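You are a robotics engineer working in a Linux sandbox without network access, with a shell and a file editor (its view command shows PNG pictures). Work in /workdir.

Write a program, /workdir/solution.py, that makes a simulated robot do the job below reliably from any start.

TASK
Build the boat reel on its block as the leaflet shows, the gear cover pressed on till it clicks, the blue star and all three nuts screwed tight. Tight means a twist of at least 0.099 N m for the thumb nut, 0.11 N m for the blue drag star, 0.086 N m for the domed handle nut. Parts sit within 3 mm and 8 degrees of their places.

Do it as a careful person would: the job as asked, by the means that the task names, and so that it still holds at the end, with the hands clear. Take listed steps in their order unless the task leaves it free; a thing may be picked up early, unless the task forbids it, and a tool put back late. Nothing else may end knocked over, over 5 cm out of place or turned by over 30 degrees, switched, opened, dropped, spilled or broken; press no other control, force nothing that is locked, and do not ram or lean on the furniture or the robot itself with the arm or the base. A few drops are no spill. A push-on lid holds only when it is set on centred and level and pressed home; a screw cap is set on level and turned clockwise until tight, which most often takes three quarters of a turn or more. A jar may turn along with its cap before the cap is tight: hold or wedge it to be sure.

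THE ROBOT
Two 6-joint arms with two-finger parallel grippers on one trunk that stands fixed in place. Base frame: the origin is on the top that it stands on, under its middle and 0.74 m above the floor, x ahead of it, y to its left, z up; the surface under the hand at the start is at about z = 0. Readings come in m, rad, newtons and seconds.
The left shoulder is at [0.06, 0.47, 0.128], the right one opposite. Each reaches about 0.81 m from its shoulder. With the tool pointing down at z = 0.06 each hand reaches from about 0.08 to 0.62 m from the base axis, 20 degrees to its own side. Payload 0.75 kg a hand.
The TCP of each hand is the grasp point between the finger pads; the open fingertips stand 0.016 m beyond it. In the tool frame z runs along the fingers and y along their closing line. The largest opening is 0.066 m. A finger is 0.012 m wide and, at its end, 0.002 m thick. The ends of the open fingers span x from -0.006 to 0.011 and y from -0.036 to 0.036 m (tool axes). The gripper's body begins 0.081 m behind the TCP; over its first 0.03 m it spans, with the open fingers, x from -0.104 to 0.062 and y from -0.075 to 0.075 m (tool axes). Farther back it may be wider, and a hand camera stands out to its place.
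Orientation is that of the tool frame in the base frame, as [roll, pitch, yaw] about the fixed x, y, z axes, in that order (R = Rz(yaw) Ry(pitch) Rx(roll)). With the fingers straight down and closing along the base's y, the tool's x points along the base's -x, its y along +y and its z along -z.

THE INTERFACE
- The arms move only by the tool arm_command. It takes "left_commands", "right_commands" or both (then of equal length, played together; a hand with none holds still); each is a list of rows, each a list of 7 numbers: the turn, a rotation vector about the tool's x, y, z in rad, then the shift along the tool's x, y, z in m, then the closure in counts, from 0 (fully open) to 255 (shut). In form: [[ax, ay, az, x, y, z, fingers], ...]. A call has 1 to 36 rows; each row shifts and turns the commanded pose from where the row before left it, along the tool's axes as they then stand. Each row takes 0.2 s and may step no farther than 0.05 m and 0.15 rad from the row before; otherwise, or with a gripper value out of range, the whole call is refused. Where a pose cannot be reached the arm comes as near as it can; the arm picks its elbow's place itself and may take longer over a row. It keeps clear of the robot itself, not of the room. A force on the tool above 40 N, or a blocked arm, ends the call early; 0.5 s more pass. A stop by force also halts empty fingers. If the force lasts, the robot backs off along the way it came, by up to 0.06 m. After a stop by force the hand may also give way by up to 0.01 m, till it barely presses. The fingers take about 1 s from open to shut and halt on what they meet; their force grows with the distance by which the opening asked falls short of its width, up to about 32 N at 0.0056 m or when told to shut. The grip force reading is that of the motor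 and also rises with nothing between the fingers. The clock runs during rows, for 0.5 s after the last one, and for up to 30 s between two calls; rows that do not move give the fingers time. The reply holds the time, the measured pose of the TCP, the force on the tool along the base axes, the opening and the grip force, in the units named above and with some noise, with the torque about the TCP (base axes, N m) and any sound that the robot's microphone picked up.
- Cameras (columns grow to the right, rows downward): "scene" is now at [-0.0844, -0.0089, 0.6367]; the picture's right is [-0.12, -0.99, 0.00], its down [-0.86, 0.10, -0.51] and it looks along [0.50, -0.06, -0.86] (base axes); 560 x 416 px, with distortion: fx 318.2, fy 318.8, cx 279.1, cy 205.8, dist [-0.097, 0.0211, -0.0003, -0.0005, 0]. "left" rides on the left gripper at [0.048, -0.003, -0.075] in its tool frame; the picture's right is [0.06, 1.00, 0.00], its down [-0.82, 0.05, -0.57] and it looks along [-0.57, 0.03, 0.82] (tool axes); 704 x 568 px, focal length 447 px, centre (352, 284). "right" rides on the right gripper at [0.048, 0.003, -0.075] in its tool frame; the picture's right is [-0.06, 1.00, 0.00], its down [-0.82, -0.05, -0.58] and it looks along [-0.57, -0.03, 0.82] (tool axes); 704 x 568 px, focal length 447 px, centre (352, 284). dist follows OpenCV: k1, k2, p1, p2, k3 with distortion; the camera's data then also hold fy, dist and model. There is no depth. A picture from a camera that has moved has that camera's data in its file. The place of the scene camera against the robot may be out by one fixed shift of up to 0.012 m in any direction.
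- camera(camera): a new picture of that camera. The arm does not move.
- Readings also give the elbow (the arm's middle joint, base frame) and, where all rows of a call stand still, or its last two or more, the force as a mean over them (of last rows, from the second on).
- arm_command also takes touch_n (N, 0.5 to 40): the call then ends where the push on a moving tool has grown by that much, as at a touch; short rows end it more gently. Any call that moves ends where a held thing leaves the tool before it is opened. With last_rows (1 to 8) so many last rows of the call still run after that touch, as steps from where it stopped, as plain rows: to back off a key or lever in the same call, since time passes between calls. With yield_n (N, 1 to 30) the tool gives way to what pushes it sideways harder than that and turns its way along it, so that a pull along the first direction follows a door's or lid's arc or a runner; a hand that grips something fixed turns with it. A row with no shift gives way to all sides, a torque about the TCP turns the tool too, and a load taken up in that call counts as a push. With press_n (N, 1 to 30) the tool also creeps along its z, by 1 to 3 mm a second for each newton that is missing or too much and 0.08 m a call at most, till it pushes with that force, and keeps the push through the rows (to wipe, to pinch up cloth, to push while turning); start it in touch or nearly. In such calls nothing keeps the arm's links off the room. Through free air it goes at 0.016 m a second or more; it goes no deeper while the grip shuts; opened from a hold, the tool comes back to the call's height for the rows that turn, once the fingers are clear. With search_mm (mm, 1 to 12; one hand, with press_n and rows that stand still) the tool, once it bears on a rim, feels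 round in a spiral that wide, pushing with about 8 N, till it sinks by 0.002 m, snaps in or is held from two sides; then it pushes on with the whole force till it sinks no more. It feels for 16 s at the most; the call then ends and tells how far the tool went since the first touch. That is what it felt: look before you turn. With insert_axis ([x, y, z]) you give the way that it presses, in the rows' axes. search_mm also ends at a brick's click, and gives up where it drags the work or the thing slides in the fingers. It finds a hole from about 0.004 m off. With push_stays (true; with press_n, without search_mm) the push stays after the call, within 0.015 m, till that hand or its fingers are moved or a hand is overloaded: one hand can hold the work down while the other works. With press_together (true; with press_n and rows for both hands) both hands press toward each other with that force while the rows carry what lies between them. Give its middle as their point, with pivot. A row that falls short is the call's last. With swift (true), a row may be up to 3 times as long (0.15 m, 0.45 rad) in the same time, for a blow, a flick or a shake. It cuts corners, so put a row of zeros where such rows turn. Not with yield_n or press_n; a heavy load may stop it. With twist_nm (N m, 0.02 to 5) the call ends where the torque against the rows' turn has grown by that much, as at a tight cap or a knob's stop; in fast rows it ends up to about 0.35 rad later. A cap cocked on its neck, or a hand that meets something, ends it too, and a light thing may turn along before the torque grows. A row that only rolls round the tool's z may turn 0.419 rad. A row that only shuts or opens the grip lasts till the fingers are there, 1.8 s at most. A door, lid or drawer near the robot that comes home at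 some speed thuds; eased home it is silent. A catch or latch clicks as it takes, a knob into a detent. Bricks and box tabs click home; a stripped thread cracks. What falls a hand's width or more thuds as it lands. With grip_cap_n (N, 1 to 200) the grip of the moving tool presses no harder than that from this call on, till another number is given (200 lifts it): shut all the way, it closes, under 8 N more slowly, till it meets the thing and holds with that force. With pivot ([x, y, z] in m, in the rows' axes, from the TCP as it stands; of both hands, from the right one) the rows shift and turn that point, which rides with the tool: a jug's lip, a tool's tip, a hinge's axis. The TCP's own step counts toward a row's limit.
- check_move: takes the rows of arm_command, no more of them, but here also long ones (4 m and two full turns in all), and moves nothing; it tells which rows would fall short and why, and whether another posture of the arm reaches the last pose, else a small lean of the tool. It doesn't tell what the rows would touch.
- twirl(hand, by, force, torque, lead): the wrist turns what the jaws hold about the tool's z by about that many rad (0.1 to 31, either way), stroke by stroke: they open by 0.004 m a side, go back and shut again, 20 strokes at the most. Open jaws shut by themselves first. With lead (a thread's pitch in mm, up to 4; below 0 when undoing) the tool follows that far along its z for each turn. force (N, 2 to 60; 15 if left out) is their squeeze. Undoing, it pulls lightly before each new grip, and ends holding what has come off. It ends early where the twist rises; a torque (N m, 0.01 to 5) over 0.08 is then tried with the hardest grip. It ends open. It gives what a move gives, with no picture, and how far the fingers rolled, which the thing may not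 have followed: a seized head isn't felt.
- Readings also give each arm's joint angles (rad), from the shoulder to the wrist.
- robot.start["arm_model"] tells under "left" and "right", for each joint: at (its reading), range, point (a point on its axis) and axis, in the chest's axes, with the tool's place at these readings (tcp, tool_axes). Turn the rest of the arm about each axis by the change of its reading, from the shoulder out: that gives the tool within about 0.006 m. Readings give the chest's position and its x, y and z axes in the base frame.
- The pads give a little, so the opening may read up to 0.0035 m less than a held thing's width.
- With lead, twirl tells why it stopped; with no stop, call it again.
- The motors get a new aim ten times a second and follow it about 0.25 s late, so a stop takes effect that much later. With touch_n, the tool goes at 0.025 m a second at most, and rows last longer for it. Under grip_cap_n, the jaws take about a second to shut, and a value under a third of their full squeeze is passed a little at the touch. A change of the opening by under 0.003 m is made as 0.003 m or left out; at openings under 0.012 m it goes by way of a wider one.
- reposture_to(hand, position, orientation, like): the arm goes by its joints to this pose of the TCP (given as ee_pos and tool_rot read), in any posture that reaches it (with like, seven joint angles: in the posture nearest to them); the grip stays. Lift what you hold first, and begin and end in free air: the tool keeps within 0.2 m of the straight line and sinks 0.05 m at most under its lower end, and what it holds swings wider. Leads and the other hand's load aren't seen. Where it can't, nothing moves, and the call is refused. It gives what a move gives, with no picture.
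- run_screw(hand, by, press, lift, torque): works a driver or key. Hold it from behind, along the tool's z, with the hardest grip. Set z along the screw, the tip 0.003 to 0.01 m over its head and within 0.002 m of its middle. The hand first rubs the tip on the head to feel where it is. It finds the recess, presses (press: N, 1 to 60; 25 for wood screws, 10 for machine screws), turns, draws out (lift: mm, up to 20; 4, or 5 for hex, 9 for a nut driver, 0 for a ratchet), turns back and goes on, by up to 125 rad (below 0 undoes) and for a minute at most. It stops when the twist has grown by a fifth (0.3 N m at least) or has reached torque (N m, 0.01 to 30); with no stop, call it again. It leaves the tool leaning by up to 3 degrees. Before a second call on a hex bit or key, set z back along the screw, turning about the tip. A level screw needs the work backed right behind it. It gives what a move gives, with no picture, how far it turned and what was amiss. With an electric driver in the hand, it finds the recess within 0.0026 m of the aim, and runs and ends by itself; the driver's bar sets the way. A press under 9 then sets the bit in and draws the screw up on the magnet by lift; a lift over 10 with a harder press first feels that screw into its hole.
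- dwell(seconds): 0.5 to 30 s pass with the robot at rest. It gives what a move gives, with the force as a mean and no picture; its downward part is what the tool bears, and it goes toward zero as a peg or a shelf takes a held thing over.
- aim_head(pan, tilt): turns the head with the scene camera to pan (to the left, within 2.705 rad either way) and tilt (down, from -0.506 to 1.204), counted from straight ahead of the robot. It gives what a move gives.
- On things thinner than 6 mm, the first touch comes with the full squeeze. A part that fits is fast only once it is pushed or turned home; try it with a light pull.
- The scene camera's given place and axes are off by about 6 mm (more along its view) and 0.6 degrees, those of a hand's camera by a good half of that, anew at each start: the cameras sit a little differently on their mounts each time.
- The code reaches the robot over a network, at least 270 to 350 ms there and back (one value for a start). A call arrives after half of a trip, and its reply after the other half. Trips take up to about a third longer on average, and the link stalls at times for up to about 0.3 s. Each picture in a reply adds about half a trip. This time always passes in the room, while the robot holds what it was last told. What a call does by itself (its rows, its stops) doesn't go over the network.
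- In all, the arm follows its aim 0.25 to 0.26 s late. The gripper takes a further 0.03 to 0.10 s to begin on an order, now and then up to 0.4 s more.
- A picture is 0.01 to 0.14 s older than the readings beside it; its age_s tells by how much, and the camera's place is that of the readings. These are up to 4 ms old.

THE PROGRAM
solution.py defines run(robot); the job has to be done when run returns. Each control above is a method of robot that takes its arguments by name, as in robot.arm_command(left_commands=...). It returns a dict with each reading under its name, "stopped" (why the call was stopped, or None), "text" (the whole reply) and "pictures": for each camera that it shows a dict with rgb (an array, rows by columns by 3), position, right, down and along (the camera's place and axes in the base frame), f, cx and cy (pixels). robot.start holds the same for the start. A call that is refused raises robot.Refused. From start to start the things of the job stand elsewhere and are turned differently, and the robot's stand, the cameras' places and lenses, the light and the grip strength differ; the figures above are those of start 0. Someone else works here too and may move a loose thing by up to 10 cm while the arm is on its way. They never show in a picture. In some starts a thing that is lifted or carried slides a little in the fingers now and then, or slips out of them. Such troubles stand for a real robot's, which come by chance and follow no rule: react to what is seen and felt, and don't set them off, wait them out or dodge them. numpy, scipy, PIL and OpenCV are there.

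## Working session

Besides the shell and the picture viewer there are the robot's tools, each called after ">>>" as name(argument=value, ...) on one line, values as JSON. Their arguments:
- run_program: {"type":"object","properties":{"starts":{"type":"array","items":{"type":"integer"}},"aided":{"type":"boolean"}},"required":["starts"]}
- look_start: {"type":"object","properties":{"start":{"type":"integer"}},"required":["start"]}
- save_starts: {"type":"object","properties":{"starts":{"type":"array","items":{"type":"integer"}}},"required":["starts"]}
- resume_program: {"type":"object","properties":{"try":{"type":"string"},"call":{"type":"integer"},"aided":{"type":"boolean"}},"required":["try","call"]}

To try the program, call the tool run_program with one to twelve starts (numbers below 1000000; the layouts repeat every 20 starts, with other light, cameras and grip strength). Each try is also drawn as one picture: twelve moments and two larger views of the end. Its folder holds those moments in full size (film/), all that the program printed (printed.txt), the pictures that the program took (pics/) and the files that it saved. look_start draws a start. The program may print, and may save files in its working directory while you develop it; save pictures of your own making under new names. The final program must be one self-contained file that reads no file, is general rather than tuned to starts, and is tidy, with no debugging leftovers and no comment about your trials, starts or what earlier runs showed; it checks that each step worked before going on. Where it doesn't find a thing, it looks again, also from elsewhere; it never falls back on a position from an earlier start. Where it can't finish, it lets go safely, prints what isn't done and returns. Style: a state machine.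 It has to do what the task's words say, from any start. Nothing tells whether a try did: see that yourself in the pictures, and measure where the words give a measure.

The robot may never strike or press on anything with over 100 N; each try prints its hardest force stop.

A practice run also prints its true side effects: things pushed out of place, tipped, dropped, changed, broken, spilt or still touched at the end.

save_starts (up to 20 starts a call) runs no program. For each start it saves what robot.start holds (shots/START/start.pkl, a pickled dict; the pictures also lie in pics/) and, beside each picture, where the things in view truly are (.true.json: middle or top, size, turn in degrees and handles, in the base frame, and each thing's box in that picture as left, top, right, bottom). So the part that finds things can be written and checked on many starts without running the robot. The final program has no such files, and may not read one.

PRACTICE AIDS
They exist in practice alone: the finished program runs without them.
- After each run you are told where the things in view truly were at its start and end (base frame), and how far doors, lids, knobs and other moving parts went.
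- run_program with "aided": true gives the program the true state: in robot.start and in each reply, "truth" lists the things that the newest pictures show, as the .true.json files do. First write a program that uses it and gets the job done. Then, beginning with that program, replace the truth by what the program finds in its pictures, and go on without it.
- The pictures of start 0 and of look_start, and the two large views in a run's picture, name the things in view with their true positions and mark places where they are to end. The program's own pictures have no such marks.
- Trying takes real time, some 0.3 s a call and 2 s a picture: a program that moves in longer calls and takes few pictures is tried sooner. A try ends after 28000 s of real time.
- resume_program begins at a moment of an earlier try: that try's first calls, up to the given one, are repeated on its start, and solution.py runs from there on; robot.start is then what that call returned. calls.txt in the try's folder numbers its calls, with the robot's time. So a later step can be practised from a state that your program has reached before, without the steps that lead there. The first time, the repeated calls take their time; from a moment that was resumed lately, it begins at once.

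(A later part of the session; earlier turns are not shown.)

```bash
cd /workdir; cat src/52_kinds.py src/55_plan.py
```

```text
# ---------------------------------------------------------------- how each kind of part is held, and where it goes

LEANS = (0, -10, 10, -20, 20, -30, 30, -40, 40, 50)
SMALL_LEANS = (-3, 3, -5, 5, -7, 7, -8.5, 8.5)
TIPPING_LEANS = (-43, 47, -50, 90, -90, 130, 137, 140, -130, -133, -140, 180)
ROUND = 24


def rim_points(x0, x1, y0, y1, z, spacing):
    """Points round a level rectangle, in m; all is given in mm."""
    xs, ys = (np.linspace(a, b, math.ceil((b - a) / spacing) + 1) for a, b in ((x0, x1), (y0, y1)))
    return np.array([(x, y, z) for x in xs for y in ys if x in (xs[0], xs[-1]) or y in (ys[0], ys[-1])]) * MM


def finger_points(width, gap):
    """The room that the fingers need to close from gap to width, in the tool frame."""
    one = np.vstack([rim_points(-2.6 - 0.358 * back, 7.6 + 0.2 * back, width * 500, gap * 500 + 2 + 0.447 * back,
                                16 - back, 5 + back / 5) for back in (0, 3, 7, 12, 18, 25, 33, 43, 55, 70)])
    return np.vstack([one, one * [1, -1, 1]])


HAND_POINTS = np.vstack(
    [rim_points(-28, 28, -75, 75, z, 15) for z in (-70, -95)] + [rim_points(-9, 9, -60, 60, -70, 15)]
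    + [rim_points(-104, -28, -22, 22, z, 15) for z in (-85, -112, -140)]
    + [rim_points(36, 62, -20, 20, z, 14) for z in (-66, -100)]
    + [rim_points(-35, 35, -35, 35, z, 24) for z in (-130, -165, -200, -235)])


class Hold(Pose):
    """The tool's pose in a part's axes, with the width between the fingers and a cost for being insecure."""

    def __init__(self, point, R, pad, width, cost):
        super().__init__((np.array(point) - R @ pad) * MM, R)
        self.width, self.cost = width, cost


class Kind:
    """A kind of part. Lengths are given in mm.

    The fingers close across width at the point grip, along the part's y turned by each of sides, with
    their tips depth beyond it, or least at need. twins is the number of turns about z that leave the
    part the same. stand is the place (x, y, z) on the board that is made to hold it.
    """

    def __init__(self, name, shape, colour, width, grip, depth, least, twins=ROUND, sides=(0,), two_ended=False,
                 torque=0.0, snaps=False, stand=None):
        self.name, self.shape, self.colour, self.width, self.twins = name, shape, colour, width * MM, twins
        self.stand = stand and Pose(np.array(stand) * MM)
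        self.grip, self.depth, self.least, self.sides = np.array(grip) * MM, depth, least, sides
        self.two_ended, self.torque, self.snaps = two_ended, torque, snaps
        self.height, self.radius = shape.skin[:, 2].max(), np.linalg.norm(shape.skin[:, :2], axis=1).max()
        self.middle = (shape.skin.min(axis=0) + shape.skin.max(axis=0)) / 2
        self.size = np.linalg.norm(shape.skin - self.middle, axis=1).max()
        self.rolls = twins == ROUND and self.height > 1.3 * self.radius
        self.fingers = finger_points(self.width, min(max(self.width, self.height * self.rolls) + 6 * MM, OPEN))
        leans = LEANS + SMALL_LEANS * bool(torque) + TIPPING_LEANS * bool(self.rolls)
        self.holds = [self._hold(side, lean, short, higher=(self.middle - self.grip)[2] / MM * (abs(lean) > 60))
                      for side in sides for lean in leans for short in (0, 2)]

    def _hold(self, side, lean, short, aside=0.0, higher=0.0, spin=0.0):
        R = rot_z((side + spin) * DEG) @ DOWN @ rot_y(lean * DEG)
        middle = 0.5 if self.torque and abs(lean) < 15 else 2.5
        cost = 0.4 * short + 0.15 * aside ** 2 + 0.1 * higher ** 2 + abs(wrap(side, 90)) / 20
        return Hold(self.grip / MM + higher * UP, R, [middle + aside, 0, 16 - self.depth + short], self.width, cost)

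    def odd_holds(self, count=500):
        """Less usual holds, for a part in a tight spot: off the middle, shallow, or by its ends."""
        rng, holds = np.random.default_rng(0), []
        for k in range(count):
            lean = rng.uniform(-180, 180) if self.rolls and k % 2 else rng.uniform(-45, 52)
            lying = 50 < abs(lean) < 130
            holds.append(self._hold(rng.choice(self.sides), lean, rng.uniform(0, self.depth - self.least), rng.uniform(-3, 3),
                                    rng.uniform(-3, 3) * lying, rng.uniform(-7.5, 7.5) * (self.twins == ROUND)))
            if self.rolls and k % 5 == 0:
                side, aside = rng.choice([1, -1]), rng.uniform(-3, 3)
                R = rot_z(rng.uniform(-0.8, 0.8)) @ np.array([[0, 0, 1], [side, 0, 0], [0, side, 0]])
                holds.append(Hold(self.height * 500 * UP, R, [2.5 + aside, 0, rng.uniform(11, 14)], self.height, 1 + 0.15 * aside ** 2))
        return holds

    def ways(self):
        """The ways in which the part rests on a level top: for each, its orientations all round."""
        ways = [[np.eye(3)] if self.twins == ROUND else [rot_z(yaw * DEG) for yaw in range(0, 360 // self.twins, 15)]]
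        if self.rolls:
            ways.append([rot_z(yaw * DEG) @ rot_y(math.pi / 2) for yaw in range(0, 180 if self.two_ended else 360, 15)])
        return ways + [[rot_y(math.pi)]] * (self.name == "thumb nut")

    def likenesses(self, pose):
        """The poses in which the part is the same as in this one. A round one gets its y level."""
        if self.twins == ROUND and pose.tilt > 2 * DEG:
            pose = pose * Pose(R=rot_z(math.atan2(pose.R[2, 1], pose.R[2, 0])))
        ends = [Pose()] + [Pose([0, 0, self.height], rot_y(math.pi))] * self.two_ended
        return [pose * end * Pose(R=rot_z(2 * math.pi * k / self.twins)) for end in ends for k in range(self.twins)]


def make_kinds():
    return {kind.name: kind for kind in (
        Kind("spool", spool_shape(), ANY, 49.4, (0, 0, 32), 10, 5, two_ended=True),
        Kind("side plate", plate_shape(), RED, 57.4, (0, -9, 4), 6, 2, twins=1, sides=(90, -90), stand=(0, 189.6, 21)),
        Kind("thumb nut", thumb_nut_shape(), LIGHT, 15.8, (0, 0, 9.5), 5, 0, torque=0.099),
        Kind("main gear", gear_shape(), BRASS, 35.8, (0, 0, 6), 3.5, 0.5, two_ended=True, stand=(90, 170, 14)),
        Kind("pinion", pinion_shape(), LIGHT, 12.8, (0, 0, 8), 4.5, 0, two_ended=True),
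        Kind("black disc", black_disc_shape(), DARK, 30, (0, 0, 2), 3.5, 0.5, two_ended=True, stand=(85, 85, 21)),
        Kind("steel disc", steel_disc_shape(), LIGHT, 30, (0, 0, 2), 3.5, 0.5, two_ended=True, stand=(85, 0, 21)),
        Kind("gear cover", cover_shape(), DARK, 47, (0, 1, 16), 8, -1, twins=1, sides=(90, -90, 75, 105, -75, -105),
             snaps=True),
        Kind("sleeve", sleeve_shape(), BRASS, 13.8, (0, 0, 10.5), 4.5, 0, two_ended=True),
        Kind("drag star", star_shape(), BLUE, 42.2, (0, -4.9, 4.5), 5.5, 2, twins=5, sides=(0, 180), torque=0.11,
             stand=(-100, -194, 21)),
        Kind("crank", crank_shape(), ANY, 17.6, (0, 0, 2), 3.5, 0.5, twins=2, sides=(90,), stand=(80, -149.5, 21)),
        Kind("domed nut", domed_nut_shape(), BRASS, 15.8, (0, 0, 6), 3.5, 0.5, torque=0.086))}


class Seat:
    """Where a part goes: on a pin of the host, at (x, y, z) in the host's axes. Lengths are given in mm.

    rims are the heights of the ends and shoulders that it has to pass, and leave is how far over the
    seat it is let go or its thread starts.
    """

    def __init__(self, kind, host, x, y, z, rims, leave):
        self.kind, self.host, self.point = kind, host, np.array([x, y, z]) * MM
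        self.rims, self.leave = [(rim - z) * MM for rim in rims], leave * MM
        self.top = self.rims[0]


SEATED = 2.6 * MM

# In the leaflet's order.
SEATS = (
    Seat("spool", "frame", 0, 0, 43.6, [106.4], 2),
    Seat("side plate", "frame", 0, 0, 84.5, [106.4, 102.3], 1.5),
    Seat("thumb nut", "frame", 21.9, 23.7, 92.5, [102.3], 6),
    Seat("thumb nut", "frame", -21.9, 23.7, 92.5, [102.3], 6),
    Seat("main gear", "side plate", 0, -24.5, 8, [64, 53.5], 2),
    Seat("pinion", "frame", 0, 0, 92.5, [106.4, 101.5], 3),
    Seat("black disc", "side plate", 0, -24.5, 17, [64, 53.5], 5),
    Seat("steel disc", "side plate", 0, -24.5, 21, [64, 53.5], 3),
    Seat("gear cover", "side plate", 0, -24.5, 8, [64, 14], 2),
    Seat("sleeve", "side plate", 0, -24.5, 25, [64, 53.5], 4),
    Seat("drag star", "side plate", 0, -24.5, 41, [64, 53.5], 7),
    Seat("crank", "side plate", 0, -24.5, 53.5, [64], 2),
    Seat("domed nut", "side plate", 0, -24.5, 56.8, [64], 5))
# ---------------------------------------------------------------- planning

REGRASP_COST = 4.0
HOVER = 0.035
SLACK = 2.5 * MM


def disc(radius):
    return cv2.getStructuringElement(cv2.MORPH_ELLIPSE, (2 * radius + 1, 2 * radius + 1))


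class Terrain:
    """The height of all that stands on the table, by the millimetre, grown by several margins."""

    CORNER, SIZE = np.array([-0.45, -0.68]), (900, 1360)

    def __init__(self, ground, bodies):
        self.grown = {0: ground.copy()}
        for body in bodies:
            points = body.pose(body.shape.skin)
            np.maximum.at(self.grown[0].reshape(-1), self.cells(points), points[:, 2].astype(np.float32))
        for last, margin in ((0, 1), (1, 3), (3, 6), (6, 12)):
            self.grown[margin] = cv2.dilate(self.grown[last], disc(margin - last))

    @classmethod
    def bare(cls, feet, leaflet):
        """The heights of the board with its stands, the leaflet behind it, the arms' feet and the mast between them."""
        x, y = np.indices(cls.SIZE) + cls.CORNER[:, None, None] / MM
        heights = np.where((np.abs(x) <= BOARD_HALF[0] / MM) & (np.abs(y) <= BOARD_HALF[1] / MM), BOARD_TOP / MM, 0.0)
        behind, aside = ((x - leaflet.p[0] / MM) * leaflet.R[0, k] + (y - leaflet.p[1] / MM) * leaflet.R[1, k] for k in (0, 1))
        heights = np.maximum(heights, np.clip(LEAFLET_SLOPE * behind + 3, 0, 270) * (np.abs(aside) < 216))
        for cx, cy, half_x, half_y, top in STANDS:
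            heights[(np.abs(x - cx) <= half_x) & (np.abs(y - cy) <= half_y)] = top
        mast = np.mean([foot([-SHOULDER[0], 0, 0]) for foot in feet], axis=0)
        posts = [(mast, 72, 20), (mast, 38, 600)] + [(foot.p, *size) for foot in feet for size in ((112, 18), (80, 260))]
        for centre, radius, top in posts:
            heights[np.hypot(x - centre[0] / MM, y - centre[1] / MM) < radius] = top
        return (heights * MM).astype(np.float32)

    def cells(self, points):
        index = ((points[..., :2] - self.CORNER.astype(points.dtype)) * 1000 + 0.5).astype(np.int32)
        return np.clip(index[..., 0], 0, self.SIZE[0] - 1) * self.SIZE[1] + np.clip(index[..., 1], 0, self.SIZE[1] - 1)

    def height(self, points, margin=0):
        return self.grown[margin].reshape(-1)[self.cells(points)]

    def covers(self, eye, points):
        """Which of the points something that stands on the board or the table hides from the eye."""
        shares = np.linspace(0, 0.95, 50)[:, None, None] ** 2
        rays = points + shares * (eye - points)
        return (self.height(rays, 3) > np.maximum(rays[..., 2], BOARD_TOP + 1 * MM)).any(axis=0)

    def headroom(self, points, p, R, margins):
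        """For each margin and tool pose: how far the lowest of the tool's points is over the terrain."""
        world = points.astype(np.float32) @ R.astype(np.float32).transpose(0, 2, 1) + p.astype(np.float32)[:, None]
        cells = self.cells(world)
        return [(world[..., 2] - self.grown[margin].reshape(-1)[cells]).min(axis=1) for margin in margins]

    def crowding(self, fingers, p, R):
        """The cost of being near things at these tool poses; infinite at a collision."""
        costs = []
        for first in range(0, len(p), 500):
            some = slice(first, first + 500)
            at1, at3, at6 = self.headroom(fingers, p[some], R[some], (1, 3, 6))
            hand6, hand12 = self.headroom(HAND_POINTS, p[some], R[some], (6, 12))
            cost = 1.5 * (at1 < 1.9 * MM) + 2.0 * (at3 < 0.5 * MM) + 0.7 * (at6 < 0) + 1.5 * (hand12 < 12 * MM)
            costs.append(np.where((at1 < 0.9 * MM) | (hand6 < 4 * MM), np.inf, cost))
        return np.concatenate(costs) if costs else np.zeros(0)

    def free_spots(self, radius, count=8):
        """Places on the board with room round them, spread over its middle."""
        free = cv2.distanceTransform((np.abs(self.grown[0] - BOARD_TOP) < 1 * MM).astype(np.uint8), cv2.DIST_L2, 5) * MM
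        grid = np.array([(x, y, BOARD_TOP) for x in np.arange(-0.09, 0.11, 0.008) for y in np.arange(-0.24, 0.241, 0.008)])
        room = free.reshape(-1)[self.cells(grid)] - radius
        worth = np.where(room > 12 * MM, np.minimum(room, 0.035) - 0.1 * np.abs(grid[:, 1]), -np.inf)
        spots = []
        while len(spots) < count and worth.max() > -np.inf:
            spots.append(grid[np.argmax(worth)])
            worth[np.linalg.norm(grid - spots[-1], axis=1) < 0.055] = -np.inf
        return spots


def approach(R):
    """The way up from a grip that keeps the fingers off the part: square to their closing line."""
    return unit(UP - R[..., 1] * R[..., 2:, 1])


def strain(arm, p, R, care):
    """The cost of the arm's posture: a stretched arm is inexact, and joints need room."""
    room, bend = arm.room(p, R), arm.joints_for(p, R)[..., 2]
    cost = care * (np.maximum(1.3 - bend, 0) / 0.3) ** 2 + 0.5 * np.maximum(1 - room / 0.06, 0) ** 2
    return np.where(room > 0.004, cost, np.inf)


def upright(arm, point, pivot):
    """The cost and the orientation, at roll 0, that is as near to upright as the arm can be with the tool's pivot at point."""
    leans = np.array([[0, 0, 0]] + [rot_z(way * DEG)[0] * lean * DEG for lean in np.arange(1, 12) for way in range(0, 360, 30)])
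    R = np.array([rot(lean) @ DOWN for lean in leans])
    p = point - R @ pivot
    cost = strain(arm, p, R, 1.0) + 50 * (arm.room(p, R) < 0.01) + np.sum(leans ** 2, axis=1) / (3 * DEG) ** 2
    k = np.argmin(cost)
    return cost[k], R[k] @ rot_z(-arm.mirror * arm.joints_for(p[k], R[k])[5])


def hold_costs(arm, terrain, kind, poses, holds, rise=HOVER, care=0.5, upright=0.0):
    """The cost of holding a part at each of the poses (rows) by each of the holds (columns), and rising from there."""
    part_p, part_R = np.array([pose.p for pose in poses]), np.array([pose.R for pose in poses])
    R = (part_R[:, None] @ np.array([hold.R for hold in holds])).reshape(-1, 3, 3)
    p = (part_p[:, None] + np.array([hold.p for hold in holds]) @ part_R.transpose(0, 2, 1)).reshape(-1, 3)
    lean, cost = np.arccos(np.clip(-R[:, 2, 2], -1, 1)), np.full(len(p), np.inf)
    k = np.flatnonzero((lean < 54 * DEG) & (np.abs(R[:, 2, 1]) < 0.48))
    high = p[k] + rise * approach(R[k])
    cost[k] = (np.maximum(strain(arm, p[k], R[k], care), strain(arm, high, R[k], care * (rise != HOVER)))
               + (lean[k] / (35 * DEG)) ** 2 + upright * (lean[k] / (4 * DEG)) ** 2 + 8 * R[k, 2, 1] ** 2)
    k = np.flatnonzero(cost < 60)
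    cost[k] += terrain.crowding(kind.fingers, p[k], R[k])
    k = np.flatnonzero((cost < 60) & (np.abs(R[:, 2, 1]) > 0.05))
    cost[k] += terrain.crowding(kind.fingers, p[k] + 0.6 * HOVER * approach(R[k]), R[k])
    return np.where(cost < 60, cost, np.inf).reshape(len(poses), len(holds))


class Plan:
    """The cheapest way to bring a part to its seat: straight, or by setting it down and taking it anew."""

    def __init__(self, arms, terrain, kind, seat, place, straight=True):
        self.arms, self.terrain, self.kind, self.seat, self.straight = arms, terrain, kind, seat, straight
        spins = ROUND if kind.torque else kind.twins
        self.spins = [Pose(R=rot_z(2 * math.pi * k / spins)) for k in range(spins)]
        self.seats = [place * spin for spin in self.spins]
        self.stages, self.stage_values = [], np.zeros(0)

    def _seat_costs(self, arm, holds, higher=0.0):
        leave = self.seat.leave + (0 if self.kind.torque else higher)
        return hold_costs(arm, self.terrain, self.kind, [pose.shifted(leave * UP) for pose in self.seats], holds,
                          self.seat.top - leave + 8 * MM, care=2.0, upright=bool(self.kind.torque))

    def _onward(self, arm, holds, higher=0.0):
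        """The cost of the rest of the way, for each seat and stage (rows) and each hold (columns), letting go that much higher."""
        costs = self._seat_costs(arm, holds, higher) + (0 if self.straight else np.inf)
        if not self.stages:
            return costs
        stages = [pose.shifted(higher * UP) for pose in self.stages]
        return np.vstack([costs, hold_costs(arm, self.terrain, self.kind, stages, holds) + self.stage_values[:, None]])

    def _add_stages(self, tipped):
        """Work out, for places where the part could be set down, what it costs to go on from there."""
        kind, groups = self.kind, []
        for n, spot in enumerate(self.terrain.free_spots(kind.radius)):
            for k in range(12):
                ways = [(Pose(), 0 if kind.twins == ROUND else k)]
                if tipped and kind.rolls:
                    lying = Pose([-kind.height / 2, 0, kind.radius], rot_y(math.pi / 2))
                    ways += [(lying, 20 + k), (lying * Pose(R=rot_z(math.pi)), 20 + k)]
                    ways += [(Pose(kind.height * UP, rot_y(math.pi)), 40)] * (kind.name == "thumb nut")
                self.stages += [Pose(spot, rot_z(k * 30 * DEG)) * way for way, _ in ways]
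                groups += [50 * n + group for _, group in ways]
        if not self.stages:
            return
        costs = [hold_costs(arm, self.terrain, kind, self.stages, kind.holds) for arm in self.arms]
        onward = [self._seat_costs(arm, kind.holds).min(axis=0) for arm in self.arms]
        own = np.array([hold.cost for hold in kind.holds])
        for _ in range(4):
            best = np.full(max(groups) + 1, np.inf)
            for cost, rest in zip(costs, onward):
                np.minimum.at(best, groups, (cost + own + rest).min(axis=1))
            self.stage_values = best[groups] + REGRASP_COST
            onward = [np.minimum(rest, (cost + self.stage_values[:, None]).min(axis=0)) for cost, rest in zip(costs, onward)]

    def _best_grasp(self, likenesses, holds, shun):
        options = [(np.inf, None)]
        for arm in self.arms:
            picks = hold_costs(arm, self.terrain, self.kind, likenesses, holds) + [hold.cost for hold in holds]
            for R in (R for shunned_arm, R in shun if shunned_arm is arm):
                alike = np.einsum("lij,hij->lh", [like.R.T @ R for like in likenesses], [hold.R for hold in holds]) > 2.85
                picks += 4.0 * alike
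            usable = [k for k in np.argsort(picks.min(axis=0))[:80] if np.isfinite(picks[:, k].min())]
            if usable:
                totals = picks[:, usable].min(axis=0) + self._onward(arm, [holds[k] for k in usable]).min(axis=0)
                k = usable[np.argmin(totals)]
                options.append((totals.min(), (arm, likenesses[np.argmin(picks[:, k])], holds[k], picks[:, k].min())))
        return min(options, key=lambda option: option[0])

    def grasp(self, pose, shun=()):
        """The arm, a likeness of the part's pose and the hold on that; or None. Tool poses like those in shun cost more."""
        likenesses = self.kind.likenesses(pose)
        self.cost, best = self._best_grasp(likenesses, self.kind.holds, shun)
        if self.cost > REGRASP_COST + 1:
            self._add_stages(tipped=pose.tilt > 60 * DEG)
            self.cost, best = self._best_grasp(likenesses, self.kind.holds, shun)
        if best is None or best[3] > 5:
            self.cost, best = min((self.cost, best), self._best_grasp(likenesses, self.kind.odd_holds(), shun),
                                  key=lambda option: option[0])
        return best and best[:3]

    def destination(self, arm, hold):
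        """Where to bring the part that the arm holds so: its seat and its turn there, or no seat and a pose; or None."""
        def onward():
            return np.minimum(self._onward(arm, [hold]), self._onward(arm, [hold], SLACK) + 2)[:, 0]

        costs = onward()
        if costs.min() > REGRASP_COST + 3 and not self.stages:
            self._add_stages(tipped=hold.R[2, 2] > -0.6)
            costs = onward()
        best = np.argmin(costs)
        return (self.seat if best < len(self.seats) else None, (self.spins + self.stages)[best]) if np.isfinite(costs[best]) else None


def route(arm, terrain, goal, points):
    """Joint readings that lead the tool up, over everything with these of its points, and down to goal."""
    end = arm.joints_for(goal.p, goal.R)
    count = math.ceil(max(np.abs((end - arm.q) * [20, 20, 16, 10, 10, 8]).max(), 1))
    plain = [arm.pose_at(q) for q in np.linspace(arm.q, end, count + 1)]
    R = np.array([pose.R for pose in plain])
    shoulder = arm.base.value(SHOULDER * [1, arm.mirror, 1])
    wrists = np.array([pose.p for pose in plain]) - HAND * R[:, :, 2] - shoulder
    reach, lifts = np.maximum(np.linalg.norm(wrists, axis=1), 0.58), np.zeros(count + 1)
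    for _ in range(4):
        height = wrists[:, 2] + lifts
        inward = np.minimum(np.sqrt(np.maximum(reach ** 2 - height ** 2, 0)) / np.linalg.norm(wrists[:, :2], axis=1), 1)
        p = shoulder + np.c_[wrists[:, :2] * inward[:, None], height] + HAND * R[:, :, 2]
        lack = 12 * MM - terrain.headroom(points, p, R, (12,))[0]
        if lack.max() < 1 * MM:
            break
        needs = maximum_filter1d(lifts + np.clip(lack, 0, 0.12), 3)
        lifts = np.minimum(np.maximum.accumulate(needs), np.maximum.accumulate(needs[::-1])[::-1])
    across = np.clip(arm.joints_for(p, R), JOINTS_LOW - 0.1, JOINTS_HIGH)
    across[:, 5] = np.linspace(arm.q[5], end[5], count + 1)
    rise = arm.line(arm.q, arm.pose_at(across[0]), 0.025, False) if lifts[0] > 1 * MM else []
    return rise + list(across[1:]) + arm.line(across[-1], goal, 0.02, True)


def vantage(arm, terrain, point, distance, shun=()):
    """The cost and the tool pose of a good view of the point from that far, unlike the views from the eyes in shun."""
    mount = arm.camera.place.value
    R = np.array([level(yaw * DEG) @ rot_y(lean * DEG) for yaw in range(0, 360, 15) for lean in (-10, 0, 10, 20, 30)])
    p = point - R @ mount([0, -0.1 * distance, distance])
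    sights = unit(p + R @ mount.p - point)
    cost = strain(arm, p, R, 0.3) + 4 * (1 - sights[:, 2]) + 0.15 * np.abs(arm.joints_for(p, R) - arm.q).sum(axis=1)
    for eye in shun:
        cost += 3 * np.exp((sights @ unit(eye - point) - 1) / 0.1)
    rays = point + np.linspace(0.015, distance, 30)[:, None, None] * sights
    cost += 3 * (terrain.height(rays, 6) > rays[..., 2] + 10 * MM).any(axis=0)
    cost[p[:, 2] < 0.09] = np.inf
    cost[terrain.headroom(np.vstack([HAND_POINTS, finger_points(OPEN, OPEN)]), p, R, (12,))[0] < 25 * MM] = np.inf
    return cost.min(), Pose(p[np.argmin(cost)], R[np.argmin(cost)])
```

```bash
cd /workdir; cat src/70_hand.py
```

```text
# ---------------------------------------------------------------- handling one part

PITCH = 1 * MM
LONG_STROKE, SHORT_STROKE = 4.9, 0.6
FIRST_ROLL, LAST_ROLL = -2.2, 2.8


class Handling:
    """What one arm does with one part."""

    def __init__(self, cell, arm, part):
        self.cell, self.arm, self.part, self.kind = cell, arm, part, part.kind
        self.seat, self.target, self.width = None, Pose(), part.kind.width
        self.origin, self.rest, self.steady, self.puzzles = None, part.pose, None, 0

    @property
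    def place(self):
        """Where the part is to go: target counts from its seat, if it has one."""
        return self.cell.place_of(self.seat) * self.target if self.seat else self.target

    @property
    def offset(self):
        """The part's pose as seen from where it is to go."""
        return self.place.inv() * self.part.pose

    @property
    def height(self):
        return self.offset.p[2] if self.seat else self.part.pose.p[2] - self.place.p[2]

    @property
    def held(self):
        return self.part.carrier is self.arm and self.arm.gap > 2.5 * MM

    @property
    def firm(self):
        """Whether the fingers are shut across the part as they should be."""
        return -4.5 * MM < self.arm.gap - self.width < 3 * MM and self.puzzles < 2

    def holding(self, up):
        """The tool pose at which the held part is that far over its place. On the pin, the tool keeps a steady orientation."""
        place = self.place.shifted(up * (self.place.R[:, 2] if self.seat else UP))
        if self.steady is None:
            return place * self.part.place.value.inv()
        return Pose(place.p - self.steady @ self.part.place.value.p, self.steady)

    def lowest(self, up):
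        """The least height, from up on, at which the fingers that hold the part stay clear of all else."""
        tool = self.holding(up)
        room = self.cell.terrain(self.part).headroom(self.kind.fingers, tool.p[None], tool.R[None], (1,))[0][0]
        return up + np.clip(1 * MM - room, 0, SLACK)

    def look(self):
        view = self.cell.look(self.arm)
        share, length = view.support[self.part]
        may_slide = self.held or (self.part.carrier is self.cell.frame and self.kind.twins != ROUND)
        if may_slide and share < 0.62 and length > 8:
            self.refind(view)
        elif self.part in view.absent:
            raise Trouble(f"the {self.kind.name} is not where it was")

    def slides(self):
        """Poses that the part may have slid to: between the fingers, or round its pin."""
        if not self.held:
            return [self.part.pose * Pose(R=rot_z(spin * DEG)) for spin in range(-36, 37, 6)]
        pad = self.arm.pose * Pose(np.array([2.5, 0, 12]) * MM)
        ways = [*itertools.product((-3.5, 0, 3.5), (-3, 0, 3, 6), range(-24, 25, 12)),
                *((0, 0, side * turn) for side in (1, -1) for turn in (36, 48, 60))]
        return [pad * Pose(np.array([x, 0, z]) * MM, rot_y(turn * DEG) @ rot_z(spin * DEG)) * pad.inv() * self.part.pose
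                for x, z, turn in ways for spin in ((0,) if self.kind.twins == ROUND else (0, -7, 7))]

    def refind(self, view):
        """The part fits the picture poorly: see whether it has slid to where it fits clearly better."""
        part, known = self.part, [body for body in self.cell.bodies() if body is not self.part]
        fits = [Sighting(self.kind, pose, k > 0, [view], known) for k, pose in enumerate([part.pose] + self.slides())]
        best = max(fits, key=lambda fit: fit.worth - 0.08 * fit.tipped)
        if best.worth > FAINT and (best.tipped or part in view.absent):
            part.place.value = part.carrier.pose.inv() * best.pose
            self.cell.belief.forget(part.place, spread(1, 2))
            self.cell.look(self.arm)
        elif view.support[part][0] < 0.38:
            self.puzzles += 1
            raise Trouble(f"the {self.kind.name} is not to be made out")

    def check(self):
        if self.arm.stopped or (self.part.carrier is self.arm and not self.held):
            raise Trouble(f"the move with the {self.kind.name} was cut short")

    def opening(self, tool):
        """The widest handy gap for which the fingers have room at this tool pose."""
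        terrain = self.cell.terrain(self.part)
        for spare in (14, 11, 8, 6):
            gap = min(self.width + spare * MM, OPEN)
            if terrain.headroom(finger_points(self.width, gap), tool.p[None], tool.R[None], (3,))[0][0] > 0.9 * MM:
                break
        return gap

    def reach(self, goal, gap):
        """Come down to a tool pose, which goal() gives anew after each look, with the fingers that far apart."""
        def over(up):
            return goal().shifted(up * approach(goal().R))

        self.cell.travel(self.arm, over(HOVER))
        self.arm.grip(gap, 0)
        for up, pace in ((0.4 * HOVER, 0.01), (0, 0.005)):
            self.look()
            self.arm.go(over(up), pace=pace)
            self.check()

    def close(self):
        self.arm.grip(0)
        if not self.firm:
            raise Trouble(f"the fingers did not close on the {self.kind.name}")

    def pick(self, likeness, hold):
        arm, part = self.arm, self.part
        part.place.value, self.width, self.origin = likeness, hold.width, likeness * hold
        self.reach(lambda: part.pose * hold, self.opening(self.origin))
        self.look()
        arm.settle(part.pose * hold, TIP * UP, 0.6 * MM, 3)
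        self.close()
        part.hand_to(arm)
        part.loosen(0.7, 1.5, 0.4)
        self.look()
        self.rise(0.025)
        self.check()
        part.loosen(0.4, 1, 0.3)
        self.look()

    def rise(self, way):
        self.arm.go(self.arm.pose.shifted(way * approach(self.arm.pose.R)), pace=0.008)

    def carry(self, up):
        """Bring the part over its place. Tells whether it still lies in the fingers as before."""
        before, self.steady = self.part.place.value, None
        self.cell.travel(self.arm, self.holding(up + 12 * MM))
        self.check()
        self.part.loosen(0.6, 1.5, 0.4)
        self.look()
        slide = before.inv() * self.part.place.value
        if np.linalg.norm(slide(self.kind.grip) - self.kind.grip) > 2 * MM or slide.tilt > 4 * DEG:
            return False
        self.arm.go(self.holding(up + 1 * MM), pace=0.005)
        self.check()
        self.part.loosen(0.2, 0.5)
        self.look()
        return True

    def centre(self, up):
        """Hold the part exactly over its place."""
        for _ in range(3):
            self.arm.settle(self.holding(up), self.part.place.value.p, 0.35 * MM, 4)
            self.check()
            self.look()
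            if np.linalg.norm(self.offset.p[:2]) < 0.45 * MM:
                break

    def lower(self, up):
        """Lower the part to about that height, a short way at a time, as long as it follows."""
        count = math.ceil(max(self.height - up - 3 * MM, 0) / (15 * MM))
        for step in np.linspace(self.height, up, count + 1)[1:]:
            self.arm.go(self.holding(step), pace=2.5 * MM, free=False)
            self.check()
            if self.height > step + 6 * MM:
                break

    def ease_down(self, up):
        """Lower the part by its last few millimetres, as straight as the arm can."""
        point = self.part.place.value.p
        if 0.5 * MM < self.height - up < 12 * MM:
            self.arm.edge(self.holding(up)(point) - self.arm.pose(point), point=point, free=False)
            self.check()

    def press(self, force, **options):
        """Push straight down on the part's place."""
        axis = self.arm.pose.R.T @ -self.place.R[:, 2]
        self.arm.send([self.arm.still] * (2 if options else 15), press_n=force, insert_axis=axis.tolist(), **options)
        self.part.loosen(0.7, 2)
        self.cell.jolt()
        self.look()

    def slide_on(self):
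        """Lower the part along its pin. It is centred over each rim, and feels for the way where it catches there."""
        seat = self.seat
        self.centre(seat.top + 2 * MM)
        self.steady, leave = self.holding(0).R, self.lowest(seat.leave)
        for rim in seat.rims:
            if self.height > rim + 5 * MM:
                self.lower(rim + 3 * MM)
                self.centre(rim + 2 * MM)
            self.ease_down(max(rim - 5 * MM, leave - 1.5 * MM))
            self.pass_down(max(rim - 1.7 * MM, leave + 1 * MM))
        self.lower(leave + 2 * MM)
        self.ease_down(leave - 1 * MM * bool(self.kind.torque))
        if self.kind.torque:
            self.pass_down(leave + 2.5 * MM)

    def pass_down(self, height):
        """See to it that the part is below that height, and upright."""
        if self.height > height:
            self.press(6, search_mm=2)
        if self.height > height or self.offset.tilt > 7 * DEG:
            raise Trouble(f"the {self.kind.name} does not go on to its pin")

    def set_down(self):
        """Stand or lay the part on the board, and see where it has come to rest."""
        part, middle = self.part, self.kind.middle
        self.ease_down(self.lowest(-1 * MM))
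        self.let_go()
        R = turn_between(part.pose.R @ self.target.R[2], UP) @ part.pose.R
        part.place.value = Pose(np.r_[part.pose(middle)[:2], self.target(middle)[2]] - R @ middle, R)
        self.cell.belief.forget(part.place, spread(1.2, 1, 0.4, 3))
        self.look()

    def let_go(self):
        """Open the fingers and rise clear of the part."""
        self.arm.grip(self.opening(self.arm.pose), 1)
        if self.part.carrier is self.arm:
            self.part.hand_to(self.seat and self.cell.frame)
        self.rise(0.03)

    def lift_off(self):
        """Raise the held part, so far that it is off its pin if it was on it."""
        near = self.seat and np.linalg.norm(self.offset.p[:2]) < 0.02
        self.rise(max(self.seat.top - self.height if near else 0, 0) + 0.012)

    def put_back(self):
        """Let the part go just over where it was taken from, however it lies in the fingers."""
        points = (self.origin * self.part.place.value)(self.part.shape.skin)
        up = max((self.cell.terrain().height(points) - points[:, 2]).max(), 0) + 1 * MM
        self.seat = None
        self.cell.travel(self.arm, self.origin.shifted((up + HOVER) * UP))
        self.arm.go(self.origin.shifted(up * UP), pace=0.005, free=False)
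        self.let_go()

    def withdraw(self):
        """Get the hand clear of whatever it has shut on."""
        if self.arm.closure == 255:
            self.arm.grip(self.arm.gap + 8 * MM, 1)
        self.rise(0.035)

    def hints(self):
        """Hosts and places on them where the part may well be once it is out of the hand: on its pin, or where it lay."""
        hints = [(self.cell.board, [self.rest])]
        if self.seat:
            seat, heights = self.cell.frame.pose.inv() * self.place, np.arange(0, self.seat.top + 2 * MM, 3 * MM)
            yaws = [self.offset.yaw + turn for turn in (0, -0.3, 0.3, -0.6, 0.6)][:1 if self.kind.twins == ROUND else None]
            hints.insert(0, (self.cell.frame, [seat * Pose(up * UP, rot_z(yaw)) for up in heights for yaw in yaws]))
        return hints

    def leave_seated(self):
        """Let go, and see whether the part has come to lie on its seat."""
        part = self.part
        self.let_go()
        part.place.value = self.cell.frame.pose.inv() * self.place * Pose(R=rot_z(self.offset.yaw))
        self.cell.belief.forget(part.place, spread(0.5, 1, 1.5, 2))
        self.cell.jolt()
        self.look()
        if not self.cell.sits_on(part, self.seat, SEATED):
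            raise Trouble(f"the {self.kind.name} does not sit on its seat")

    def snap_on(self):
        """Press the cover home till it clicks: in the grip first, then with the fingertips on its top."""
        arm, part = self.arm, self.part
        for force in (20, 24):
            if self.held and not self.cell.clicked:
                self.press(force)
        if not self.cell.clicked:
            if self.held:
                self.let_go()
            top = (self.kind.height + 3 * MM) * UP
            R = upright(arm, part.pose(top), TIP * UP)[1]
            R = R @ rot_z(wrap(Pose(R=R @ DOWN).yaw - part.pose.yaw, math.pi))
            self.reach(lambda: Pose(part.pose(top) - R @ (TIP * UP), R), 0.025)
            self.press(30)
            self.rise(0.035)
        if not self.cell.clicked:
            raise Trouble(f"the {self.kind.name} has not clicked")

    def _rolled(self, R, roll, pivot, sunk=0.0):
        """The tool rolled from the orientation R, with its point pivot on the part's axis."""
        R = R @ rot_z(roll)
        return Pose(self.place([0, 0, max(self.height - sunk, 0) + self.kind.grip[2]]) - R @ pivot, R)

    def _stroke(self, poses, twist):
        """Turn the nut by leading the tool through the poses. Tells whether the twist stopped it."""
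        arm, part, first, roll = self.arm, self.part, self.arm.pose, self.arm.roll
        arm.drive([arm.joints_for(pose.p, pose.R) for pose in poses], free=False, rest=3, twist_nm=twist)
        turned = arm.roll - roll + wrap(-Pose(R=arm.pose.R @ first.R.T).yaw - arm.roll + roll)
        sunk = min(turned * PITCH / (2 * math.pi), max(self.height, 0))
        part.place.value *= Pose(-sunk * UP, rot_z(-turned))
        part.loosen(0.2, 0.5, 0.5, 4)
        self.cell.jolt()
        if arm.stopped and "torque" not in arm.stopped:
            raise Trouble(f"the stroke with the {self.kind.name} was cut short")
        return bool(arm.stopped)

    def _regrip(self, R, roll, pivot):
        """Open, go round the nut to about that roll and take it anew."""
        arm, kind, centred = self.arm, self.kind, pivot * [1, 0, 1]
        gap = min(2 * kind.radius + 10 * MM, OPEN)
        if kind.twins != ROUND:
            roll += wrap(Pose(R=R @ rot_z(roll) @ DOWN).yaw - self.part.pose.yaw + 0.3, 2 * math.pi / kind.twins) - 0.3
        if np.linalg.norm(arm.pose(pivot) - self._rolled(R, roll, pivot)(pivot)) > 0.015:
            self.reach(lambda: self._rolled(R, roll, pivot), gap)
        else:
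            arm.grip(gap, 0)
            if abs(roll - arm.roll) > 0.3:
                arm.settle(self._rolled(R, arm.roll, centred).shifted(3 * MM * UP), centred, 1 * MM, 2)
                arm.roll_to(roll)
        self.look()
        arm.settle(self._rolled(R, roll, pivot), pivot, 0.8 * MM, 3)
        self.close()

    def screw(self):
        """Turn the nut down its thread in long strokes, make sure of the stop, then tighten it twice.

        Each stroke has a fresh grip, except on a star that is down: that can no longer turn to meet the fingers.
        """
        arm, part, kind = self.arm, self.part, self.kind
        if self.held:
            part.hand_to(self.cell.frame)
            axis = Pose(part.pose.p, self.place.R)
            poses = (axis * Pose(-turn * PITCH / (2 * math.pi) * UP, rot_z(-turn)) * axis.inv() * arm.pose
                     for turn in np.arange(0.144, LONG_STROKE, 0.144))
            poses = list(itertools.takewhile(lambda pose: arm.room(pose.p, pose.R) > 0.01, poses))
            if len(poses) > 2:
                self._stroke(poses, 1.5 * kind.torque)
        pivot = np.array([0.5 * MM, -kind.grip[1], TIP - kind.depth * MM])
        R = upright(arm, self.place((self.seat.leave / 2 + kind.grip[2]) * UP), pivot)[1]
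        stops, long_strokes = 0, 0
        while stops < 4:
            long_strokes += not stops
            if long_strokes > 16:
                raise Trouble(f"the {kind.name} does not get tight")
            if not (stops and kind.twins != ROUND and self.height < 1.7 * MM and arm.roll < LAST_ROLL - SHORT_STROKE):
                pivot[0] = 2.5 * MM if stops else 0.5 * MM
                self._regrip(R, arm.roll if stops and arm.roll < 1.2 else FIRST_ROLL, pivot)
            way, step = (SHORT_STROKE, 0.06) if stops else (min(LONG_STROKE, LAST_ROLL - arm.roll), 0.144)
            stopped = self._stroke([self._rolled(R, arm.roll + turn, pivot, turn * PITCH / (2 * math.pi))
                                    for turn in np.arange(step, way, step)], (1.3 if stops < 2 else 2.1) * kind.torque)
            stops = stops + 1 if stopped or stops >= 2 else 0
```

```bash
cd /workdir; cat src/80_job.py src/65_search.py
```

```text
# ---------------------------------------------------------------- the job, as a state machine

State = enum.Enum("State", "SET_UP SEARCH CHOOSE PICK CARRY SET_DOWN FIT PRESS SCREW CHECK RECOVER FINISH END")

PATIENCE = 10


class Job:
    """Each state is a method that gives the next state. Trouble in any of them leads to RECOVER."""

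    def __init__(self, robot):
        self.robot, self.cell = robot, None
        self.todo, self.awkward = list(SEATS), None
        self.hand, self.plan, self.grasp = None, None, None
        self.views, self.hints, self.lost_at = [], [], None
        self.troubles, self.picks, self.carries, self.shun = 0, 0, 0, []

    def run(self):
        state = State.SET_UP
        while state is not State.END:
            try:
                state = getattr(self, state.name.lower())()
            except (Trouble, self.robot.Refused) as trouble:
                print(f"{state.name}: {trouble}")
                self.troubles += 1
                state = State.END if state is State.FINISH else State.RECOVER if self.troubles < PATIENCE else State.FINISH
        left = [seat.kind for seat in self.todo]
        print("Not done: " + ", ".join(left) if left else "The reel is built.")

    def set_up(self):
        """Find the board, and learn the errors of both arms and their cameras."""
        cell = Cell(self.robot)
        cell.find_board()
        self.views = [view for arm in cell.arms for view in cell.calibrate(arm)]
        self.cell = cell
        return State.SEARCH

    def search(self):
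        """Look for the parts whose place is not known; a second time more thoroughly."""
        cell = self.cell
        for thorough in (False, True):
            search = Search(cell, self.lost_at, thorough)
            for view in self.views:
                search.study(view)
            for kind, host, places in self.hints + [(kind, cell.board, [kind.stand]) for kind in cell.missing if kind.stand]:
                if search.lacks(kind):
                    search.expect(kind, host, places)
            search.run()
            self.views = []
            if not cell.missing or (self.awkward is not None and self.loose(self.todo[0])):
                break
        self.hints = [hint for hint in self.hints if hint[0] in cell.missing]
        return State.CHOOSE

    def loose(self, seat):
        return [part for part in self.cell.parts if part.kind.name == seat.kind and not part.seat]

    def choose(self):
        """Decide on the next part and how to take it."""
        cell, self.hand = self.cell, None
        if not self.todo:
            return State.FINISH
        seat, gone = self.todo[0], [part for part in cell.parts if part.doubts >= 2 and not part.seat]
        if gone:
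            return self.give_up(gone[0], [(cell.board, [gone[0].pose])])
        if not self.loose(seat):
            self.troubles += 2
            raise Trouble(f"the {seat.kind} is not to be found")
        if self.awkward is None:
            self.awkward = [part for part in cell.parts if cell.hard_to_get_later(part)]
        while self.awkward:
            part = self.awkward.pop()
            if part in cell.parts and self.plan_for([part], cell.seat_for(part), straight=False):
                return State.PICK
        for part in self.loose(seat):
            state = self.go_on_from_pin(part, seat)
            if state:
                return state
        self.picks += 1
        if self.picks > 14 or not self.plan_for(self.loose(seat), seat):
            raise Trouble(f"there is no way to take the {seat.kind}")
        return State.PICK

    def give_up(self, part, hints):
        """Forget where the part is. The search will try the hints first."""
        self.lost_at = part.pose(part.kind.middle)
        self.hints += [(part.kind, host, places) for host, places in hints
                       if np.linalg.norm((host.pose(places[0].p) - part.pose.p)[:2]) < 0.04]
        self.cell.lose(part)
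        return State.SEARCH

    def plan_for(self, parts, seat, straight=True):
        """Plan for the easiest of the parts. Tells whether there is a way."""
        cell, options = self.cell, []
        for part in parts:
            plan = Plan(cell.arms, cell.terrain(part), part.kind, seat, cell.place_of(seat), straight)
            grasp = plan.grasp(part.pose, self.shun)
            options += [(plan, grasp, part)] * bool(grasp)
        if options:
            self.plan, self.grasp, part = min(options, key=lambda option: option[0].cost)
            self.hand = Handling(cell, self.grasp[0], part)
        return bool(options)

    def go_on_from_pin(self, part, seat):
        """The state to go on with if the part is far enough down its pin already."""
        cell, fastened = self.cell, part.kind.torque or part.kind.snaps
        if not cell.sits_on(part, seat, seat.leave + SEATED if fastened else SEATED):
            return None
        part.hand_to(cell.frame)
        if not fastened:
            return self.mounted(part)
        self.hand = Handling(cell, min(cell.arms, key=lambda arm: upright(arm, part.pose(part.kind.grip), TIP * UP)[0]), part)
        self.hand.seat = seat
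        return State.SCREW if part.kind.torque else State.PRESS

    def pick(self):
        self.carries = 0
        self.hand.pick(*self.grasp[1:])
        return State.CARRY

    def carry(self):
        """Bring the part over its pin, or over a place from where it can be taken better."""
        hand = self.hand
        self.carries += 1
        self.plan.straight &= self.carries < 4
        way = self.plan.destination(hand.arm, hand.part.place.value.inv())
        if not way or self.carries > 6:
            hand.put_back()
            raise Trouble(f"the {hand.kind.name} lay badly in the fingers")
        hand.seat, hand.target = way
        if not hand.carry(hand.seat.top + 2 * MM if hand.seat else 4 * MM):
            return State.CARRY
        return State.FIT if hand.seat else State.SET_DOWN

    def set_down(self):
        self.hand.set_down()
        return State.CHOOSE

    def fit(self):
        hand = self.hand
        hand.slide_on()
        return State.SCREW if hand.kind.torque else State.PRESS if hand.kind.snaps else State.CHECK

    def press(self):
        self.hand.snap_on()
        return State.CHECK

    def screw(self):
        self.hand.screw()
        return State.CHECK

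    def check(self):
        """Let go, and count the part as mounted once it is seen on its seat."""
        self.hand.leave_seated()
        return self.mounted(self.hand.part)

    def mounted(self, part):
        part.seat = self.todo.pop(0)
        self.troubles, self.picks, self.shun = 0, 0, []
        for arm in self.cell.arms:
            arm.clicked = False
        return State.CHOOSE

    def recover(self):
        """Go on with a part that is still in the hand; otherwise get clear and look for it anew."""
        cell, hand = self.cell, self.hand
        if not cell:
            return State.SET_UP
        if not hand:
            return State.SEARCH
        arm, part = hand.arm, hand.part
        if part.carrier is arm:
            arm.grip(0)
        if hand.held:
            hand.lift_off()
            if hand.firm:
                return State.CARRY
            hand.put_back()
        if hand.origin and part.carrier is None and np.linalg.norm(arm.pose.p - hand.origin.p) < 0.01:
            self.shun.append((arm, hand.origin.R))
        self.hand, state = None, self.give_up(part, hand.hints())
        hand.withdraw()
        return state

    def finish(self):
        """Empty the hands and take them away."""
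        hand = self.hand
        if hand and hand.held:
            hand.lift_off()
            hand.put_back()
        elif hand:
            hand.withdraw()
        if self.cell and self.cell.working:
            self.cell.travel(self.cell.working, self.cell.parking(self.cell.working))
        return State.END


def run(robot):
    Job(robot).run()
# ---------------------------------------------------------------- searching the table

def clear_best(found):
    """The best of the sightings at one place, if it is good and no different one comes near it."""
    best = max(found, key=lambda sighting: sighting.evidence, default=None)
    if best and best.worth > LIKELY and all(other.evidence < 0.55 * best.evidence for other in found if best.differs(other)):
        return best
    return None


class Search:
    """Looks for the parts that are missing: where they are expected, then wherever something stands out."""

    def __init__(self, cell, near=None, thorough=False):
        self.cell, self.near, self.thorough, self.terrain = cell, near, thorough, cell.terrain()
        self.views, self.seen, self.leads, self.places, self.examined = [], [], [], [], []
        x, y = np.meshgrid(np.arange(-0.32, 0.24, 0.01), np.arange(-0.46, 0.461, 0.01), indexing="ij")
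        self.grid = np.stack([x, y, 0 * x], axis=-1)
        self.grid[..., 2] = np.minimum(self.terrain.height(self.grid), BOARD_TOP) + 8 * MM
        self.chances = self.chance(self.grid)

    def chance(self, points):
        """How likely a part is to lie at the points."""
        chance = np.exp(-np.linalg.norm(np.maximum(np.abs(points[..., :2]) - BOARD_HALF - 0.05, 0), axis=-1) / 0.04)
        if self.near is not None:
            chance += 20 * np.exp(-np.sum((points - self.near)[..., :2] ** 2, axis=-1) / (2 * 0.07 ** 2))
        return chance * (self.terrain.height(points) < 0.17) * (self.cell.base.inv()(points)[..., 0] > -0.04)

    def chosen(self):
        """The sightings that account best for the missing parts, one at each place."""
        options = [[max((s for s in found if s.kind is kind and s.worth > LIKELY), key=lambda s: s.evidence, default=None)
                    for kind in self.cell.missing] for found in self.places]
        values = np.array([[s.evidence if s else 0 for s in row] for row in options]).reshape(len(options), len(self.cell.missing))
        values *= values > 0.5 * values.max(axis=1, keepdims=True, initial=0)
        return [options[i][j] for i, j in zip(*linear_sum_assignment(-values)) if values[i, j] > 0]

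    def note(self, found, views):
        """Keep the sightings at one place, and see what stands out beside it."""
        if any(sighting.worth > LIKELY for sighting in found):
            self.places.append(found)
            self.terrain = self.cell.terrain(more=self.chosen())
            self.leads += [(bold, point, view) for view in views for bold, _, point in self.spots(view)[:12]]

    def study(self, view):
        """Note which places a picture shows, and what in it is worth a closer look."""
        shown = np.linalg.norm(self.grid - view.pose.p, axis=-1) < 0.35
        for shift in ((8, 0, 0), (-8, 0, 0), (0, 8, 0), (0, -8, 0)):
            shown &= view.shows(*view.project(self.grid + np.array(shift) * MM))
        self.seen.append((view.pose.p, shown))
        self.leads += [(bold, point, view) for bold, _, point in self.spots(view)[:12]]
        self.views = self.views[-11:] + [view]

    def unseen(self):
        """For each place of the grid, the chance that a part lies there and has not been in view."""
        chances = self.chances.copy()
        for eye, shown in self.seen:
            chances[shown] *= np.where(self.terrain.covers(eye, self.grid[shown]), 1, 0.03)
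        return chances

    def spots(self, view):
        """Boldness, pixel and place of what stands out. A thorough search looks on top of known things as well."""
        spots = spots_in(view, Terrain(self.cell.ground, []) if self.thorough else self.terrain)
        return [(bold, pixel, view.on_level(pixel, self.terrain.height(view.on_level(pixel, BOARD_TOP)) * 0.5 + BOARD_TOP))
                for bold, pixel in spots]

    def peek(self, point, distance, shun=()):
        view = self.cell.peek(point, distance, self.terrain, [view.pose.p for view in shun])
        if view:
            self.study(view)
        return view

    def lacks(self, kind):
        """Whether a part of this kind is missing and not clearly sighted yet."""
        return self.cell.missing.count(kind) > [best.kind for best in map(clear_best, self.places) if best].count(kind)

    def expect(self, kind, host, places):
        """See whether a part is at one of these places on the host, which lie close together."""
        point, known = (host.pose * places[0])(kind.middle), self.cell.bodies()
        around = point + kind.size / 2 * np.vstack([np.eye(3), -np.eye(3)])
        views = sorted((view for view in self.views if view.shows(*view.project(around)).all()),
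                       key=lambda view: np.linalg.norm(view.pose.p - point))[:2]
        for peeks in range(3):
            poses = [host.pose * place for place in places if len(views) == 2]
            fits = [(Sighting(kind, pose, self.near is not None, views, known), pose) for pose in poses]
            found = [sighting for sighting, pose in fits if abs(sighting.pose.p[2] - pose.p[2]) < SEATED]
            if clear_best(found) or peeks == 2:
                return self.note(found, [])
            views = [view for view in [self.peek(point, NEAR, views[:1])] if view] + views[:1]

    def follow(self, point, source):
        """Look closely at a place, from several sides if need be."""
        views, found, known = [source], [], [*self.cell.bodies(), *self.chosen()]
        kinds = [kind for kind in dict.fromkeys(self.cell.missing) if self.lacks(kind)]
        aim, best = point, None
        for _ in range(3):
            view = self.peek(aim, NEAR, views)
            if not view:
                break
            views.insert(0, view)
            found = [Sighting(old.kind, old.pose, old.tipped, views[:3], known) for old in found if old.worth > FAINT]
            pixels = [pixel for _, pixel, place in self.spots(view) if np.linalg.norm((place - aim)[:2]) < 0.025]
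            for pixel in pixels[:3]:
                if not clear_best(found):
                    found += [sighting for kind in kinds for sighting in sightings(kind, pixel, views[:3], self.terrain, known)]
                best = max(found, key=lambda sighting: sighting.evidence, default=None)
                found = [sighting for sighting in found if np.linalg.norm(sighting.middle - best.middle) < best.kind.size]
            if not best or best.worth < FAINT or clear_best(found):
                break
            aim = best.middle
        self.examined.append((point, 4 * MM if clear_best(found) else 12 * MM))
        self.note(found, views)

    def next_lead(self, least):
        """The best lead of at least that boldness that nothing accounts for yet."""
        chosen, here = self.chosen(), self.cell.working.pose.p

        def is_open(point, view):
            beyond = point + 0.03 * unit(point - view.pose.p)
            return (self.chance(point) > 0.03 and all(np.linalg.norm((point - place)[:2]) > reach for place, reach in self.examined)
                    and not any(sighting.hides(view.pose.p, beyond[None], 3 * MM)[0] for sighting in chosen))

        self.leads = [lead for lead in self.leads if is_open(*lead[1:])]
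        return max((lead for lead in self.leads if lead[0] > least), default=None,
                   key=lambda lead: lead[0] - 0.5 * np.linalg.norm(lead[1] - here) + 0.02 * self.chance(lead[1]))

    def run(self):
        """Go on till all missing parts are found or nothing is left to look at, and take in what is found."""
        for _ in range(60):
            if len(self.chosen()) == len(self.cell.missing):
                break
            lead = self.next_lead(0.09)
            if not lead:
                unseen = self.unseen()
                around = cv2.GaussianBlur(unseen, (0, 0), 4, borderType=cv2.BORDER_CONSTANT)
                if around.max() > 0.04:
                    point = self.grid[np.unravel_index(np.argmax(around * unseen ** 0.1), around.shape)]
                    self.chances[np.linalg.norm(self.grid - point, axis=-1) < 0.025] *= 0.3
                    self.peek(point, FAR, self.views)
                    continue
                lead = self.next_lead(0.05)
            if not lead:
                break
            self.follow(*lead[1:])
        for sighting in self.chosen():
            self.cell.add(sighting)
```

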